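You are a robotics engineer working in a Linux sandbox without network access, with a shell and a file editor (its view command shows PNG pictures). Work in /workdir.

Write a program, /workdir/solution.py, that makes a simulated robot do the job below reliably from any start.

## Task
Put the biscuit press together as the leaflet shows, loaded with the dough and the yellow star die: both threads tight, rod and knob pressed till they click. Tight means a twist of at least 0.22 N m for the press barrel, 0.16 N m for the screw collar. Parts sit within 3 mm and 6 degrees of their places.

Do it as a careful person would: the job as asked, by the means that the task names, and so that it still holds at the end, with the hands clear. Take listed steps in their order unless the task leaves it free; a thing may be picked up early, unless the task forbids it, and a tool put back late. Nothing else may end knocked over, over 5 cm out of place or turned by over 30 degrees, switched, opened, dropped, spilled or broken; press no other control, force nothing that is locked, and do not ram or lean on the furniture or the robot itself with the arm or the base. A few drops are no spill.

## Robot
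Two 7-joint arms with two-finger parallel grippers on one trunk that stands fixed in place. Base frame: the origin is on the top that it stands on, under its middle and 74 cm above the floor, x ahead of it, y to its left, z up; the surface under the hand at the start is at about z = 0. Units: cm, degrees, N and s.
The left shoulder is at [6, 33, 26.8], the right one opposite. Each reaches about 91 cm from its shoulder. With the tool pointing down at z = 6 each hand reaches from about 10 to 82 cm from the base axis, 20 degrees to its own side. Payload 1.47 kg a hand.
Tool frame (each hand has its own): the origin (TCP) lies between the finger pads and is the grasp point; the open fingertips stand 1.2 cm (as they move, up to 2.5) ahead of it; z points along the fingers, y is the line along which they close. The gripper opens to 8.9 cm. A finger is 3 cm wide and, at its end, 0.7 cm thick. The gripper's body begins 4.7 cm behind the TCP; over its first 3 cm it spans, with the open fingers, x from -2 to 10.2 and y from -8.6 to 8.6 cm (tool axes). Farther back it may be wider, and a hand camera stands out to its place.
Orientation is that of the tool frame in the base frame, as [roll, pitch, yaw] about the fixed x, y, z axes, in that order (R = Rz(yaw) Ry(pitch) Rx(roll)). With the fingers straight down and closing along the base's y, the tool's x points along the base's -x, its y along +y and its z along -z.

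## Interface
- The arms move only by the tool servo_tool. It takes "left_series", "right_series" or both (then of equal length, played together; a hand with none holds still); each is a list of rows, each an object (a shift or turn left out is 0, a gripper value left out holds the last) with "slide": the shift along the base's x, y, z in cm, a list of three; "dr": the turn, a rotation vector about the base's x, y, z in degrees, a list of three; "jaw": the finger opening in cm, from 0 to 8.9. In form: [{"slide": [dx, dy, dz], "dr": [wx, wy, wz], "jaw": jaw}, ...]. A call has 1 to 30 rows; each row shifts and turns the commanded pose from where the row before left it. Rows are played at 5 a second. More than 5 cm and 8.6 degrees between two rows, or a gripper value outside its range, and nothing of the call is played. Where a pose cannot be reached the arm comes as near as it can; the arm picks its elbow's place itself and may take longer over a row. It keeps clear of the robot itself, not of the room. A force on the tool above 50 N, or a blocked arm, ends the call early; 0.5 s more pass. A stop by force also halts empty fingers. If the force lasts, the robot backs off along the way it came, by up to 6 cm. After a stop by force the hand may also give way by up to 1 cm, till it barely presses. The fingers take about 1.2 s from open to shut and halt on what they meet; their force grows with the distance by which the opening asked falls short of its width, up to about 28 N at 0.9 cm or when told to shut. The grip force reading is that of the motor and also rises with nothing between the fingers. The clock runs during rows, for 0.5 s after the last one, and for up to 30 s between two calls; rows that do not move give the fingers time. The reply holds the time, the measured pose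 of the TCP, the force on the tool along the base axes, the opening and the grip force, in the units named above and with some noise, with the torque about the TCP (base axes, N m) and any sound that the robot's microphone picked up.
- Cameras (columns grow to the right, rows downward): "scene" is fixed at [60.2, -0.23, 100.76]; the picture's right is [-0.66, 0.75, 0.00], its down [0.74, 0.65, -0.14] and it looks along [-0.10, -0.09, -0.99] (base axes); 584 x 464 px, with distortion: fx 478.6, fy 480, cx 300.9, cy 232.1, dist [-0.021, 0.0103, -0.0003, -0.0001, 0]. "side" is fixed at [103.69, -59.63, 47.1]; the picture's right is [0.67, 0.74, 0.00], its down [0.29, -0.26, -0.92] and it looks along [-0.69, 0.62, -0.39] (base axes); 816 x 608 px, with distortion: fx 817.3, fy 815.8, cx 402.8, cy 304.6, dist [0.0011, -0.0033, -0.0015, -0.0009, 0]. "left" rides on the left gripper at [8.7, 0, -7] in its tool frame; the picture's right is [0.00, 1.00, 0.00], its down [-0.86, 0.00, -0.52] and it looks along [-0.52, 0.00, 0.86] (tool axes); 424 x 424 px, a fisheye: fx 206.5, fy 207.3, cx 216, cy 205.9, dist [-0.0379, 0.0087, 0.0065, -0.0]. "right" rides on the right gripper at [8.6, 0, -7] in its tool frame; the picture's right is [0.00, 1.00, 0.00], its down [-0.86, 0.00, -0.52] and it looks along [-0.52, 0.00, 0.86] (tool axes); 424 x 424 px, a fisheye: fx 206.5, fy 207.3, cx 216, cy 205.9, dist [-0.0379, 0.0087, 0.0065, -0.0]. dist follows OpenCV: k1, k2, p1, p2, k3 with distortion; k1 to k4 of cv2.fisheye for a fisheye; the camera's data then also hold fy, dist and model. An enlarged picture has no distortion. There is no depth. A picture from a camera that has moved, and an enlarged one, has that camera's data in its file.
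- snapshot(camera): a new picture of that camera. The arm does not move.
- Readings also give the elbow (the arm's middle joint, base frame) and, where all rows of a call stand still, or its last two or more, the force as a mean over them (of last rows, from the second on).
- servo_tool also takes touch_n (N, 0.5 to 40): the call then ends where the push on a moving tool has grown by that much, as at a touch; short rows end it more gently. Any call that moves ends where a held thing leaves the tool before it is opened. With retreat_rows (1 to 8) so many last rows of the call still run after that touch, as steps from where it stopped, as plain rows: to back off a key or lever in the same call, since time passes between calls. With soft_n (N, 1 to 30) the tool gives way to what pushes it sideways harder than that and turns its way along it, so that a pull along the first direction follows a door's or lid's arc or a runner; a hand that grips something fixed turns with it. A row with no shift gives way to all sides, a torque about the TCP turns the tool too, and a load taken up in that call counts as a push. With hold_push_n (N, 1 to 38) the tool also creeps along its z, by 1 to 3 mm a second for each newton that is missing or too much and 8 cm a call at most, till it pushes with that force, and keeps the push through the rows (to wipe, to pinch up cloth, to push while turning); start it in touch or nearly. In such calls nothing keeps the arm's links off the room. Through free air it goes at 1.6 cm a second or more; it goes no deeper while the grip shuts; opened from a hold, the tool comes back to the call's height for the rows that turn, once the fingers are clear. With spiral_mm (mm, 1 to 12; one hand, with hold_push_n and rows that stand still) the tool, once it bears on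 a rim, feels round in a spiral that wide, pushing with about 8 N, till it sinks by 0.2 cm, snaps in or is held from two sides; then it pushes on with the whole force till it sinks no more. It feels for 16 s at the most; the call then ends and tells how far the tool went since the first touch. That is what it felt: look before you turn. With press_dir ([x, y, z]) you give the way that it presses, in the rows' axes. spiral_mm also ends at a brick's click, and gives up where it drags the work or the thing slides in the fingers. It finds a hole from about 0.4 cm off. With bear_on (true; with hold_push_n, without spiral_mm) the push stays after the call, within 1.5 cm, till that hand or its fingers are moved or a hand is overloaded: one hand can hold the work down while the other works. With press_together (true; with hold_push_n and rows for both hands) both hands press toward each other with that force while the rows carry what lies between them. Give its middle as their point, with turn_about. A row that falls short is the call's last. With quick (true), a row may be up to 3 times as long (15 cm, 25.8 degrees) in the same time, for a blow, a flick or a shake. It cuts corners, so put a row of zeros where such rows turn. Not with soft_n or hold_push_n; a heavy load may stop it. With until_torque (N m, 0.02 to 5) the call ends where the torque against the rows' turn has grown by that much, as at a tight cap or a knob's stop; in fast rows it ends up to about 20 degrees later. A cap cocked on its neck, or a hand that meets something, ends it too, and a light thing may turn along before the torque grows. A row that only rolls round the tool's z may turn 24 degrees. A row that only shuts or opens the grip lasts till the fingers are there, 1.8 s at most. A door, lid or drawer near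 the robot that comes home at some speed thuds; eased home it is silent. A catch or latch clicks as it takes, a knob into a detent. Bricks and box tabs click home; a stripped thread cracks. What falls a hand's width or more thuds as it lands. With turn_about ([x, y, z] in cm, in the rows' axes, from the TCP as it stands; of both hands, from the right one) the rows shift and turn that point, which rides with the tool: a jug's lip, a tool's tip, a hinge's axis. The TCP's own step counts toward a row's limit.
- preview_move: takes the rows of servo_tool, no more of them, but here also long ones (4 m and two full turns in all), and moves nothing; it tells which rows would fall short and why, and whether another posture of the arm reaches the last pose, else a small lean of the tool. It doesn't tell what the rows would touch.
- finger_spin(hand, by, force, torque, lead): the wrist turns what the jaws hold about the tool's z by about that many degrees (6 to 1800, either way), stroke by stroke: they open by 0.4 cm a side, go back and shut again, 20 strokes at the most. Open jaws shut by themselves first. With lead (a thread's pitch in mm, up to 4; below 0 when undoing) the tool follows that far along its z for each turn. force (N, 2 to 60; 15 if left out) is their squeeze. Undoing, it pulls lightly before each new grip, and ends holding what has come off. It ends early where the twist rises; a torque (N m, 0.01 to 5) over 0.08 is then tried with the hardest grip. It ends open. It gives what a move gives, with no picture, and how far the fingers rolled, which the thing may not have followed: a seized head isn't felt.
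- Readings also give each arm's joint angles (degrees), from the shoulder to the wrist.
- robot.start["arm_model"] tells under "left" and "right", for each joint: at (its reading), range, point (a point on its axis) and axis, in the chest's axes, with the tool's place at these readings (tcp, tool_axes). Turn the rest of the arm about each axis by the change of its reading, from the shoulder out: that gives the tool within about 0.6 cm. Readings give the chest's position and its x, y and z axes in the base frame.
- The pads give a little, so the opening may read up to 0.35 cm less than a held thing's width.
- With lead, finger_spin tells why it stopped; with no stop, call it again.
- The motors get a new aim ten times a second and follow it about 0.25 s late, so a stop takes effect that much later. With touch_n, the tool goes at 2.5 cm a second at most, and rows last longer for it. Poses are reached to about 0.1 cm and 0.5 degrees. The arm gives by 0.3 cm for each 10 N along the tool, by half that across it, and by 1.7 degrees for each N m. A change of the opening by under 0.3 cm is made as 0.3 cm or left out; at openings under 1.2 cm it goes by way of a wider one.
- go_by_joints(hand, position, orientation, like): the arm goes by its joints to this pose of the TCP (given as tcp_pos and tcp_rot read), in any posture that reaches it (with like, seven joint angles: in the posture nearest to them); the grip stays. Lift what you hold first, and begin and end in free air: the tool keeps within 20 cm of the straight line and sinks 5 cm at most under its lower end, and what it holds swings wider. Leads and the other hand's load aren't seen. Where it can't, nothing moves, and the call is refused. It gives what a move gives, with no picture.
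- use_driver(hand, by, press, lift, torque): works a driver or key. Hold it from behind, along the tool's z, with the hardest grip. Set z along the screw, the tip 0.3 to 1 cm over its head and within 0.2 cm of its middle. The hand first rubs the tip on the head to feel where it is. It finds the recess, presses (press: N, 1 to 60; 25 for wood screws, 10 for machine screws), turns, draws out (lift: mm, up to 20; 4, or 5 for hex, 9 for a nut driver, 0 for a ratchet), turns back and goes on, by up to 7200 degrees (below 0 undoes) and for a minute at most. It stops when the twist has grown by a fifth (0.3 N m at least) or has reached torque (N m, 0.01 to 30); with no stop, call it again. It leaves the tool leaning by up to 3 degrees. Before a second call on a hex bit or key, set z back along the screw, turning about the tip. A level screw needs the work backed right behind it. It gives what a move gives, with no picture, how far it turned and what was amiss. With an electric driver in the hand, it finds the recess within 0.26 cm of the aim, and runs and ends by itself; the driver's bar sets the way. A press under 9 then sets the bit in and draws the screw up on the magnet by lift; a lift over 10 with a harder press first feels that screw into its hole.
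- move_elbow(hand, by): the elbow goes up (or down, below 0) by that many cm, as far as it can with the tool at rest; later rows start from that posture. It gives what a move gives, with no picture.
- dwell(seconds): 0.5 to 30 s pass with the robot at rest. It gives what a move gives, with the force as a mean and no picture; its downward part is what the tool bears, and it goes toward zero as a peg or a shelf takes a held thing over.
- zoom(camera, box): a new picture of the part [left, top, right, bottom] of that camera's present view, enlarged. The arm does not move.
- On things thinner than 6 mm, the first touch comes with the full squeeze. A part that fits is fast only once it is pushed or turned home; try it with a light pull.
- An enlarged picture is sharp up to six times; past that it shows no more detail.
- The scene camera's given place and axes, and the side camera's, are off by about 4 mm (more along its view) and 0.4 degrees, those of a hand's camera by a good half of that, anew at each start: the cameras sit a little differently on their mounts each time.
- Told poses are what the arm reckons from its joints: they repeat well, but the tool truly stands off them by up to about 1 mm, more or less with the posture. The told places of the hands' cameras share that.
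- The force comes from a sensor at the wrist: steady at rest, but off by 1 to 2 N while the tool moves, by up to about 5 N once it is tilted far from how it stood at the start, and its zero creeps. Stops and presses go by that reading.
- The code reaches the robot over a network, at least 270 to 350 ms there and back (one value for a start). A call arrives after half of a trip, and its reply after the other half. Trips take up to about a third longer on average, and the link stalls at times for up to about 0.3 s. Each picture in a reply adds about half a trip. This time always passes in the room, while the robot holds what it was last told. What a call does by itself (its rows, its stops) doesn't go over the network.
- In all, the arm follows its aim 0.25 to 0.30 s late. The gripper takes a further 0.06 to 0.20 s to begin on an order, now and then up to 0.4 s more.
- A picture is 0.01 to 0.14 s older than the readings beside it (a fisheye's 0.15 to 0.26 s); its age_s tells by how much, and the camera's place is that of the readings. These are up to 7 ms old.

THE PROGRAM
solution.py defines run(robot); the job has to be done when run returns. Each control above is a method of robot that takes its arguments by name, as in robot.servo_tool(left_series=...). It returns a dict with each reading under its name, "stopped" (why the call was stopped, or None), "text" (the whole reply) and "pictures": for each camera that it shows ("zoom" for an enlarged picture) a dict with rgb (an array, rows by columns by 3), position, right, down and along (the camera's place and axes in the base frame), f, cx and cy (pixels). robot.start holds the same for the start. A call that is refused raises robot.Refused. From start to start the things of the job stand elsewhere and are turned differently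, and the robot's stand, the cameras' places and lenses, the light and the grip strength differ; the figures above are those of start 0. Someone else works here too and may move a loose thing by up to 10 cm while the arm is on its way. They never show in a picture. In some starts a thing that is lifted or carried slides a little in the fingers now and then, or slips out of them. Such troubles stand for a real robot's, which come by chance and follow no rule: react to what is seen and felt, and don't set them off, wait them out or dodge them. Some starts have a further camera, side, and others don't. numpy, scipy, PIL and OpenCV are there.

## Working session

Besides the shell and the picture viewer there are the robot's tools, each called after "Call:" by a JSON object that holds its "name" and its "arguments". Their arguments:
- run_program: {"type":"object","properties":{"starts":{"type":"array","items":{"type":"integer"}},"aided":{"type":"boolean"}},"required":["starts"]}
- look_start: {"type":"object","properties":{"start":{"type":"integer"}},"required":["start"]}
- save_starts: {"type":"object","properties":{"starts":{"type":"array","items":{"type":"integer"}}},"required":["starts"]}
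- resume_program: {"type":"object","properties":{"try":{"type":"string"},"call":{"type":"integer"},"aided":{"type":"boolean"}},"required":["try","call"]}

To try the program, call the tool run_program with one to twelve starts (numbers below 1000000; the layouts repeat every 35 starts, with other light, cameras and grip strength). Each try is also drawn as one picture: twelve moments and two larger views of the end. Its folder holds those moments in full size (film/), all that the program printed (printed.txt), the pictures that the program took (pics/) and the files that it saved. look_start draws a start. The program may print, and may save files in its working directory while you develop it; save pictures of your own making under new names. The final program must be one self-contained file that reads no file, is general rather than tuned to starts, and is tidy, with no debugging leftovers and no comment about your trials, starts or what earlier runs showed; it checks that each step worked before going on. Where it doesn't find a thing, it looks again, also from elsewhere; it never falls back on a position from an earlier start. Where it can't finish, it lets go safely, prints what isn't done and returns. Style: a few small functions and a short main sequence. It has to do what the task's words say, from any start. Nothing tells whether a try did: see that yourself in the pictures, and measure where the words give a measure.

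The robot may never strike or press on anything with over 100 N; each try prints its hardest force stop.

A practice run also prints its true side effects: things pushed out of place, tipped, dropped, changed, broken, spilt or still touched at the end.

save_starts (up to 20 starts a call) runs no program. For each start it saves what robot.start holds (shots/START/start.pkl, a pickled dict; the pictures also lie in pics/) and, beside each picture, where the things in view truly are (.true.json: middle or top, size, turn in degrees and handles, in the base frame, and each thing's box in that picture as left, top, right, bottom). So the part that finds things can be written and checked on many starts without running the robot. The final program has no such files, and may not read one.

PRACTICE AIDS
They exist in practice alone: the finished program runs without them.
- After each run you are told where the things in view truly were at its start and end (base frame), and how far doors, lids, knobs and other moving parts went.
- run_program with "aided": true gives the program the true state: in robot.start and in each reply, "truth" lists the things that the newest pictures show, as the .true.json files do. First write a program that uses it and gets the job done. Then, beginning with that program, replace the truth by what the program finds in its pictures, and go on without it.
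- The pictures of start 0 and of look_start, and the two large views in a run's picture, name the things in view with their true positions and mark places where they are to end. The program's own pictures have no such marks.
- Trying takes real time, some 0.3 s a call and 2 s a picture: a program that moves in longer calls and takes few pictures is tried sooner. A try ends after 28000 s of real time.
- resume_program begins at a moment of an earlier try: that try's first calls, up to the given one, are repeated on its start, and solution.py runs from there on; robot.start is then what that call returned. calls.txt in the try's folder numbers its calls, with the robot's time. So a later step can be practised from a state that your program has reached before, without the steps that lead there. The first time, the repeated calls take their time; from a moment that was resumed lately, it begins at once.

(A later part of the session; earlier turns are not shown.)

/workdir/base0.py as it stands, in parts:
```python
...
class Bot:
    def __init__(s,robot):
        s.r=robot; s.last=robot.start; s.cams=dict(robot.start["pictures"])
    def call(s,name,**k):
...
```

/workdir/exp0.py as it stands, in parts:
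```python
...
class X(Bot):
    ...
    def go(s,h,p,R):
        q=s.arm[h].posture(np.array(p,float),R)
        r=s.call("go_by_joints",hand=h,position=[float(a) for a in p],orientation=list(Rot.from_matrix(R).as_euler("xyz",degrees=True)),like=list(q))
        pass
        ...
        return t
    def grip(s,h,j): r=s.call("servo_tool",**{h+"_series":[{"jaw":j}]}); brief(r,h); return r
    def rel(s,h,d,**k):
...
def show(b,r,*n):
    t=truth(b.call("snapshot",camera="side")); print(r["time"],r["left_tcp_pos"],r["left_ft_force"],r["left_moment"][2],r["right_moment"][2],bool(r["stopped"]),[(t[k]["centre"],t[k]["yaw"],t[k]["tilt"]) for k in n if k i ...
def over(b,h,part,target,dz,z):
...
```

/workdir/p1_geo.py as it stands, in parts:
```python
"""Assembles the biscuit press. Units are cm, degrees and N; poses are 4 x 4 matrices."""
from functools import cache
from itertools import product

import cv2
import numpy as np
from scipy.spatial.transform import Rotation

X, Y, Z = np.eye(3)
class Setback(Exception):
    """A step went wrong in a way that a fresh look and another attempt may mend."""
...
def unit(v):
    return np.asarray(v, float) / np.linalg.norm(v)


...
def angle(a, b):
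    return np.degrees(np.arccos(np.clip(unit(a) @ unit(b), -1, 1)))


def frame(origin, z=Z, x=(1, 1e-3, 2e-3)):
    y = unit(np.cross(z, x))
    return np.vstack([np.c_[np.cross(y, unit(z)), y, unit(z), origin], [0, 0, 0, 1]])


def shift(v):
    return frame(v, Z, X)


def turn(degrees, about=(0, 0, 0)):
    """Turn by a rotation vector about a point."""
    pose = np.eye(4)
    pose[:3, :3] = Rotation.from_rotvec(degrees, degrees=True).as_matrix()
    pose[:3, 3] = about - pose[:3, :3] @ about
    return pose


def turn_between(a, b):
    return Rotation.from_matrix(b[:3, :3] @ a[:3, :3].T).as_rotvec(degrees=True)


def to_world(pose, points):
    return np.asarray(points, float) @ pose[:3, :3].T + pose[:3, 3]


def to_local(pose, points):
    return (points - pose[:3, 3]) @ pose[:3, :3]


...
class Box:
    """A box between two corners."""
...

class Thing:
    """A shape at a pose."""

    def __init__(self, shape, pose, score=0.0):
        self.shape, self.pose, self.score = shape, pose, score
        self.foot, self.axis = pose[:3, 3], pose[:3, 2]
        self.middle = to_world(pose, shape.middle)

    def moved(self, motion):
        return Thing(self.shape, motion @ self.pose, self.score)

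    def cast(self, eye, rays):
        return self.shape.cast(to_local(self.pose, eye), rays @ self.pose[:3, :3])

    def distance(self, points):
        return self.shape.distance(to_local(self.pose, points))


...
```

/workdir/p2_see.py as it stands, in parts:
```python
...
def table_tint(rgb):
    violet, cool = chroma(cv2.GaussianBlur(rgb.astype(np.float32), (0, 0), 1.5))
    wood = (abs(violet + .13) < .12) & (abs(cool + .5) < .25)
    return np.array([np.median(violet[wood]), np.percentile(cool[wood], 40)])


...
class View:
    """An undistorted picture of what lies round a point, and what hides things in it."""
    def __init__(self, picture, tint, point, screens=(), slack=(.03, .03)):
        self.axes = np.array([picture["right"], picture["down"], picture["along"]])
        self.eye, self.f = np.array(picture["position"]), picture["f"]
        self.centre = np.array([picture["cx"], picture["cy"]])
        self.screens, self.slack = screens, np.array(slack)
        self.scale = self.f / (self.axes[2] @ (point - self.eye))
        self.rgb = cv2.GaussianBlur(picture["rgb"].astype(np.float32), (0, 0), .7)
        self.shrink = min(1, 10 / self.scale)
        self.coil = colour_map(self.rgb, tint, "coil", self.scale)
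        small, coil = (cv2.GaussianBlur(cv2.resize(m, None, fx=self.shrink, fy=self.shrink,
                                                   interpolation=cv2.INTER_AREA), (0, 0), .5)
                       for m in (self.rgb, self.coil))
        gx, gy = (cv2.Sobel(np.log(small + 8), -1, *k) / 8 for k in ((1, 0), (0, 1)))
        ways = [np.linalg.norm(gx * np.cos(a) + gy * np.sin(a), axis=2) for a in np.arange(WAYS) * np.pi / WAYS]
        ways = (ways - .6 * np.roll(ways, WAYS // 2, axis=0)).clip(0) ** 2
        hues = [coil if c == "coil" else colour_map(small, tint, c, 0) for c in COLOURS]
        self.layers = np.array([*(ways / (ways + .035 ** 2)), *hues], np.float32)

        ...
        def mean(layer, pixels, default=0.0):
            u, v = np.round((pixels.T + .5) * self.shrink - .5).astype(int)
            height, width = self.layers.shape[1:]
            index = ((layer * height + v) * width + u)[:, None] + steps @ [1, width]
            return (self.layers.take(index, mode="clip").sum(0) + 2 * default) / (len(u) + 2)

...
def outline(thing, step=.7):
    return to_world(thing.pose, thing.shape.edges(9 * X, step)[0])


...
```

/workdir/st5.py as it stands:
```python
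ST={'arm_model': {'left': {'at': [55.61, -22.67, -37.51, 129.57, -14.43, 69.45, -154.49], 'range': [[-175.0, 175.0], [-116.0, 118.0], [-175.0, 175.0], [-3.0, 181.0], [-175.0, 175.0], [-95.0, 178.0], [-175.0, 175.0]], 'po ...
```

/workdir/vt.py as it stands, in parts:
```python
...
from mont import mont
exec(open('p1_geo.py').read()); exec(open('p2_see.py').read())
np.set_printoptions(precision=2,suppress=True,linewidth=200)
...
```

```bash
cd /workdir && python3 - <<'E'
s=open('p1_geo.py').read()
s=s.replace('''from functools import cache
from itertools import product
''','''from collections import namedtuple
from functools import cache
from itertools import pairwise, product
''')
s=s.replace('''from scipy.spatial.transform import Rotation
''','''from scipy.spatial.distance import cdist
from scipy.spatial.transform import Rotation
''')
s=s.replace('''class Thing:''','''class Balls:
    """Balls about points."""

    def __init__(self, centres, radii):
        self.centres, self.radii, self.middle = centres, radii, centres.mean(0)
        self.reach = (np.linalg.norm(centres - self.middle, axis=1) + radii).max()

    def distance(self, points):
        return (cdist(points, self.centres) - self.radii).min(1)


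class Thing:''')
s=s.replace('''def turn_between(a, b):''','''def swing(a, b, about):
    """The shortest turn about a point that takes one direction to another."""
    return turn(unit(np.cross(a, b) + 1e-9) * angle(a, b), about)


def turn_between(a, b):''')
open('p1_geo.py','w').write(s)
E
cat > p3_arm.py <<'E'


# ---------------------------------------------------------------- the robot

SIDE = {"left": 1, "right": -1}
OTHER = {"left": "right", "right": "left"}
WIDE = 8.9
PAD = 1.55                                      # half a finger's width


def fingertip(jaw):
    """How far the fingertips stand ahead of the TCP at that opening."""
    return np.sqrt(5.47 ** 2 - (jaw / 2 - .95) ** 2) - 3


def gripper(pose, jaw):
    """The gripper as boxes; the first six are its fingers."""
    y, z = jaw / 2, fingertip(jaw)
    boxes = [Box((-PAD, s * (y + a), z - b), (PAD, s * (y + c), z - d)) for s in (-1, 1)
             for a, b, c, d in ((0, 4.4, .7, 0), (.7, 4.4, 1.3, 1.1), (0, 6.5, 2.8, 3.6))]
    boxes += [Box((-2, -y - 4.4, -9), (2.8, y + 4.4, -4.6)), Box((-3.8, -4.5, -15), (3.8, 4.5, -8.5)),
              Box((-5.5, -1.6, -12.3), (-3.2, 1.6, -8.5)), Box((7.5, -1.6, -10.4), (11.1, 1.6, -6.8)),
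              Box((3.7, -1, -13), (8.5, 1, -9))]
    return [Thing(box, pose) for box in boxes]


@cache
def gripper_points(jaw):
    """Points all over the gripper's surface, in the tool's frame."""
    points = []
    for k, part in enumerate(gripper(np.eye(4), jaw)):
        box, step = part.shape, .8 if k < 6 else 1.3
        grid = np.array([*product(*(np.linspace(a, b, 2 + int((b - a) / step)) for a, b in zip(box.low, box.high)))])
        points.append(grid[box.distance(grid) > -1e-6])
    return np.vstack(points)


def clearance(points, things, radii=0.0):
    """The least gap between balls at the points and the things, as far as it is under 4 cm."""
    gaps = [4.0]
    for thing in things:
        near = np.linalg.norm(points - thing.middle, axis=1) - radii < thing.shape.reach + 4
        if near.any():
            gaps.append((thing.distance(points[near]) - (radii + 0 * near)[near]).min())
    return min(gaps)


def camera_pose(picture):
    return frame(picture["position"], picture["along"], picture["right"])


class Arm:
    """One arm's kinematics and bulk."""

    def __init__(self, start, hand):
        model, self.side = start["arm_model"][hand], SIDE[hand]
        chest = np.vstack([np.c_[np.transpose(start["chest axes"]), start["chest position"]], [0, 0, 0, 1]])
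        self.zero, (self.low, self.high) = np.array(model["at"]), np.transpose(model["range"])
        self.points, self.axes = to_world(chest, model["point"]), np.array(model["axis"]) @ chest[:3, :3].T
        self.tool = chest @ frame(model["tcp"], model["tool_axes"][2], model["tool_axes"][0])

    def forward(self, joints):
        """The tool's pose, and a point and the direction of each joint's axis."""
        turns = Rotation.from_rotvec(self.axes * (joints - self.zero)[:, None], degrees=True).as_matrix()
        pose, points, axes = np.eye(4), [], []
        for point, axis, rotation in zip(self.points, self.axes, turns):
            points.append(pose[:3, :3] @ point + pose[:3, 3])
            axes.append(pose[:3, :3] @ axis)
            pose[:3, :3] = pose[:3, :3] @ rotation
            pose[:3, 3] = points[-1] - pose[:3, :3] @ point
        return pose @ self.tool, np.array(points), np.array(axes)

    def inverse(self, goal, joints):
        """Joints that reach the goal with the third left as it is, or None."""
        joints = np.array(joints, float)
        for _ in range(20):
            pose, points, axes = self.forward(joints)
            error = np.r_[(goal - pose)[:3, 3] / 30, np.radians(turn_between(pose, goal))]
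            if abs(error).max() < .002:
                joints[::2] = (joints[::2] + 180) % 360 - 180
                return joints if (joints > self.low + 8).all() and (joints < self.high - 8).all() else None
            slopes = np.vstack([np.cross(axes, pose[:3, 3] - points).T / 30, axes.T]) * [1, 1, 0, 1, 1, 1, 1]
            step = slopes.T @ np.linalg.solve(slopes @ slopes.T + 1e-4 * np.eye(6), error)
            joints += np.degrees(step) * min(1, .6 / abs(step).max())
        return None

    def postures(self, goal):
        """Joints that reach the goal with room to spare, the easiest first."""
        x, y, _ = to_world(goal, -27 * Z) - self.points[0]
        bearing = np.degrees(np.arctan2(y, x)) * self.axes[0, 2]
        for elbow, roll in product((0, -35, 35), (0, -90, 90)):
            joints = self.inverse(goal, [bearing, 0, elbow, 110, roll, 70, 0])
            if joints is not None and self.at_ease(joints):
                yield joints

    @staticmethod
    def at_ease(joints):
        return (abs(joints - [40, 0, 0, 92, 0, 75, 0]) < [85, 60, 90, 68, 135, 90, 130]).all()

    def balls(self, joints):
        """Centres and radii of balls that cover the links."""
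        pose, p, a = self.forward(joints)
        inner, outer = -7 * self.side * a[1], 8 * self.side * a[5]
        links = [(p[1], p[2], 5.5), (p[3] - 6 * a[3], p[3] + 6 * a[3], 5.5), (p[3], p[5], 5.5), (p[5], p[6], 5),
                 (p[6] - 8 * pose[:3, 2], to_world(pose, -18 * Z), 4.8),
                 (p[1] + inner, p[1] + inner + 14 * unit(p[2] - p[1]), 4.7),
                 (p[5] + outer, p[5] + outer + 16 * unit(p[3] - p[5]), 4)]
        return (np.vstack([np.linspace(start, end, 8) for start, end, _ in links]),
                np.repeat([radius for *_, radius in links], 8))


class Rig:
    """The robot with its newest readings, and what it knows of the things round it."""

    def __init__(self, robot):
        self.robot, self.reading, self.cameras = robot, robot.start, robot.start["pictures"]
        self.arms = {hand: Arm(robot.start, hand) for hand in SIDE}
        self.tints = {camera: table_tint(picture["rgb"]) for camera, picture in self.cameras.items()}
        self.mounts = {hand: np.linalg.inv(self.pose(hand)) @ camera_pose(self.cameras[hand]) for hand in SIDE}
        self.drift = np.zeros(3)                # how far the scene camera stands off its told place
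        self.floors = [Thing(Box((-50, -90, -9), (90, 90, 0)), np.eye(4))]
        self.fixtures, self.wall = [], 46.0
        self.things = {}                        # what is loose on the table, by name
        self.held = {}                          # for a hand, the name of its part and the part in the tool's frame
        self.built = {"ring": 0.0}              # the parts of the press and their heights

    def call(self, control, **arguments):
        try:
            reply = getattr(self.robot, control)(**arguments)
        except self.robot.Refused as refusal:
            raise Setback(f"{control} was refused: {refusal}") from None
        if "left_tcp_pos" in reply:
            self.reading = reply
        return reply

    def read(self, hand, name):
        return np.array(self.reading[f"{hand}_{name}"])

    def pose(self, hand):
        rotation = Rotation.from_euler("xyz", self.read(hand, "tcp_rot"), degrees=True).as_matrix()
        return frame(self.read(hand, "tcp_pos"), rotation[:, 2], rotation[:, 0])

    def jaw(self, hand):
        return round(float(self.read(hand, "opening")), 1)

    def load(self, hand):
        return self.held[hand][1].moved(self.pose(hand))

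    def tool(self, hand):
        """The gripper and what it holds."""
        return gripper(self.pose(hand), self.jaw(hand)) + ([self.load(hand)] if hand in self.held else [])

    def loose(self, without):
        return [thing for name, thing in self.things.items() if name not in without]

    def look(self, camera, points, margin, without=(), slack=(.03, .03)):
        """An enlarged picture of the points and what lies within the margin round them."""
        data, points = self.cameras[camera], np.atleast_2d(points)
        local = to_local(self.pose(camera) @ self.mounts[camera] if camera in SIDE else camera_pose(data), points)
        off = np.linalg.norm(local[:, :2], axis=1) + 1e-6
        spread = np.arctan2(off, local[:, 2]) / off if camera in SIDE else 1 / local[:, 2]
        pixels = data["f"] * spread[:, None] * local[:, :2] + [data["cx"], data["cy"]]
        border = data["f"] * margin / np.linalg.norm(local, axis=1)[:, None]
        low, high, size = (pixels - border).min(0), (pixels + border).max(0), np.array(data["rgb"].shape[1::-1])
        half = size / 2 * np.clip(((high - low) / size).max(), 1 / 6, 1)
        centre = np.clip((low + high) / 2, half, size - half)
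        picture = self.call("zoom", camera=camera, box=[*centre - half, *centre + half])["pictures"]["zoom"]
        picture = {**picture, "position": picture["position"] + self.drift * (camera == "scene")}
        screens = self.loose(without) + self.fixtures[:1] + self.tool("left") + self.tool("right")
        return View(picture, self.tints[camera], points.mean(0), screens, slack)

    def body(self, hand, joints=None):
        joints = self.read(hand, "joint angles") if joints is None else joints
        return Thing(Balls(*self.arms[hand].balls(joints)), np.eye(4))

    def around(self, hand, without=()):
        """All that this arm may run into."""
        return self.floors + self.fixtures + self.loose(without) + self.tool(OTHER[hand]) + [self.body(OTHER[hand])]

    def gap(self, hand, joints, things):
        """The least gap between the things and the arm with its gripper and load."""
        points = [gripper_points(self.jaw(hand))] + ([outline(self.held[hand][1])] if hand in self.held else [])
        return min(self.arm_gap(hand, joints, things),
                   clearance(to_world(self.arms[hand].forward(joints)[0], np.vstack(points)), things))

    def arm_gap(self, hand, joints, things):
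        centres, radii = self.arms[hand].balls(joints)
        return clearance(centres, things, radii)

    def posture(self, hand, poses, things):
        """Joints for the first pose from which the arm can go on through the others, or None."""
        for first in self.arms[hand].postures(poses[0]):
            joints = first
            for pose in poses:
                joints = self.arms[hand].inverse(pose, joints)
                if joints is None or not Arm.at_ease(joints) or self.arm_gap(hand, joints, things) < 1.5:
                    break
            else:
                return first
        return None

    def route(self, hand, end):
        """Joints to pass, from the present ones to the last, on a way through free air."""
        arm, start, things = self.arms[hand], self.read(hand, "joint angles"), self.around(hand)
        need = min(2.5, self.gap(hand, start, things) - .3, self.gap(hand, end, things) - .3)
        for height, home in product((0, 26, 38, 48), (False, True)):
            poses = [arm.forward(joints)[0] for joints in (start, end)]
            raised = [arm.inverse(shift(Z * (height - pose[2, 3])) @ pose, joints) if pose[2, 3] < height - 2 else None
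                      for pose, joints in zip(poses, (start, end))]
            middle = next(arm.postures(self.station(hand, max(height, 32))), None) if home else None
            route = [joints for joints in (start, raised[0], middle, raised[1], end) if joints is not None]
            if all(self.gap(hand, joints, things) > need for a, b in pairwise(route)
                   for joints in np.linspace(a, b, 3 + int(abs(b - a).max() / 4))[1:]):
                return route
        raise Setback("there is no free way for the arm")

    def travel(self, hand, goal, joints=None):
        """Goes to a pose by the joints, round whatever is in the way."""
        joints = self.posture(hand, [goal], self.around(hand)) if joints is None else joints
        if joints is None:
            raise Setback("a pose is out of reach")
        stops = [stop for a, b in pairwise(self.route(hand, joints))
                 for stop in np.linspace(a, b, 2 + int(abs(b - a).max() / 100))[1:]]
        for stop in stops:
            pose = goal if stop is stops[-1] else self.arms[hand].forward(stop)[0]
            reply = self.call("go_by_joints", hand=hand, position=list(pose[:3, 3]), like=list(stop),
                              orientation=list(Rotation.from_matrix(pose[:3, :3]).as_euler("xyz", degrees=True)))
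            if reply["stopped"]:
                raise Setback(reply["stopped"])

    def station(self, hand, height=32):
        """Where the hand waits, out of the scene camera's way."""
        return frame([35, SIDE[hand] * min(38, self.wall - 15 if hand == "left" else 38), height], -Z, X)

    def park(self, hand):
        if abs(self.pose(hand) - self.station(hand)).max() > .5:
            self.travel(hand, self.station(hand))

    def follow(self, hand, poses, **options):
        """Plays a row for each pose; tells why it stopped early, if it did."""
        rows = [{"slide": list((b - a)[:3, 3]), "dr": list(turn_between(a, b))}
                for a, b in pairwise([self.pose(hand), *poses])]
        for k in range(0, len(rows), 30):
            stopped = self.call("servo_tool", **{f"{hand}_series": rows[k:k + 30]}, **options)["stopped"]
            if stopped:
                return stopped
        return None

    def feel(self, hand, goal, pace, **options):
        """Goes straight to a pose, by that many cm a row; tells why it stopped early, if it did."""
        start = self.pose(hand)
        slide, spin = (goal - start)[:3, 3], turn_between(start, goal)
        count = 1 + int(max(np.linalg.norm(slide) / pace, np.linalg.norm(spin) / 6))
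        return self.follow(hand, [shift(slide * part) @ turn(spin * part, start[:3, 3]) @ start
                                  for part in np.linspace(0, 1, count + 1)[1:]], **options)

    def move(self, hand, goal, pace=2.0, **options):
        stopped = self.feel(hand, goal, pace, **options)
        if stopped:
            raise Setback(stopped)

    def slide(self, hand, by, pace=2.0):
        self.move(hand, shift(by) @ self.pose(hand), pace)

    def back_off(self, hand, by):
        self.slide(hand, -by * self.pose(hand)[:3, 2])

    def set_jaw(self, hand, jaw):
        self.call("servo_tool", **{f"{hand}_series": [{"jaw": float(min(jaw, WIDE))}]})

    def wrench(self, hand):
        """The force on the resting tool, and the torque about its TCP."""
        self.call("dwell", seconds=.5)
        return np.array([self.read(hand, "ft_force"), self.read(hand, "moment")])
E
python3 - <<'E'
import pickle,glob
import sys; sys.path.insert(0,'/workdir')
E
grep -n "" /workdir/runs/011_start5/printed.txt | tail -30; tail -5 /workdir/runs/011_start5/calls.txt
```

```text
1:335.1 [48.18, -7.84, 18.77] [-3.3, 4.2, 22.0] -0.02 0.0 False [([48.0, -7.8, 15.5], 97.0, 1), ([47.9, -7.8, 10.1], 12.0, 1)] []
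2:['heard: snap'] ['stopped', 'text', 'time', 'chest position', 'chest axes', 'heard', 'truth', 'pictures']
3:340.5 [48.27, -7.83, 16.9] [-2.7, 4.2, 24.3] -0.03 0.0 False [([47.9, -7.9, 15.5], 99.0, 1), ([47.8, -7.9, 10.1], 13.0, 1)] []
4:[] ['stopped', 'text', 'time', 'chest position', 'chest axes', 'truth', 'pictures']
5:342.3 [48.23, -7.82, 16.9] [1.0, 1.0, 15.2] -0.01 0.0 False [([47.9, -7.9, 15.5], 99.0, 0), ([47.8, -7.9, 10.1], 13.0, 0)] []
6:    plunger rod [[47.8, -7.8, 15.6], 100.0, 0]
7:    screw collar [[43.6, 18.3, 2.3], -30.0, 0]
8:    screw collar [[47.7, -7.8, 13.2], -28.0, 0]
9:    press barrel [[47.7, -7.8, 7.4], 147.0, 0]
10:406.9 [48.46, -7.64, 13.73] [0.3, 4.7, -1.8] 0.15 -0.05 False [([47.7, -7.9, 13.1], -149.0, 0), ([47.7, -7.8, 7.4], 147.0, 0)] []
11:[3.4, 71.1, 67.9, 55.4, -24.5, 98.7, 69.6] []
12:424.6 [48.39, -7.34, 13.53] [0.5, 1.4, -1.6] 0.06 0.02 True [([47.7, -7.8, 13.0], 111.0, 0), ([47.7, -7.8, 7.4], 147.0, 0)] []
13:['stopped in row 18 (left hand): the torque grew by the amount asked; the commanded pose is now the measured one']
14:427.3 [48.42, -7.35, 13.53] [0.3, -0.5, -1.8] 0.11 -0.07 False [([47.7, -7.8, 13.0], 108.0, 0)] []
15:430.9 [48.43, -7.38, 13.53] [0.1, 0.9, -2.1] 0.14 -0.04 False [([47.7, -7.8, 13.0], 105.0, 0)] []
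16:433.5 [48.44, -7.45, 13.54] [0.7, 0.6, -1.9] 0.1 -0.04 False [([47.7, -7.8, 13.0], 102.0, 0)] []
17:437.1 [48.47, -7.48, 13.56] [0.2, 1.4, -2.0] 0.18 -0.07 False [([47.7, -7.8, 13.0], 99.0, 0)] []
18:  452.3 left [35.05, 12.48, 7.62] [-179.9, 0.1, -0.2] F [-0.2, -0.1, 0.0] M [0.0, -0.02, 0.0] op 1.91 27.8 stop  
19:468.8 [47.75, -7.8, 20.87] [0.1, 0.0, 0.3] 0.0 -0.02 True [([47.7, -7.8, 17.1], 75.0, 0)] []
20:    long spring [[47.7, -7.8, 17.1], 75.0, 0]
21:    screw collar [[47.7, -7.8, 13.0], 100.0, 0]
22:    plunger rod [[47.8, -7.8, 15.6], 100.0, 0]
23:497.4 [49.53, -18.13, 26.04] [0.3, 0.0, -0.1] 0.01 -0.06 False [([41.2, 30.1, 1.6], 164.0, 0), ([47.7, -7.8, 17.1], 75.0, 0)] []
24:[]
25:502.8 [49.51, -18.08, 24.02] [0.0, 0.1, -0.2] 0.0 -0.04 False [([41.2, 30.1, 1.6], 164.0, 0), ([47.7, -7.8, 17.1], 75.0, 0)] []
26:[]
27:508.5 [49.47, -18.12, 22.05] [0.3, -0.4, 0.1] 0.01 -0.06 False [([41.2, 30.1, 1.6], 164.0, 0), ([47.7, -7.8, 17.1], 75.0, 0)] []
28:[]
301 502.8 s servo_tool
302 503.3 s snapshot
303 508.5 s servo_tool
304 508.9 s snapshot
305 509.4 s zoom
```

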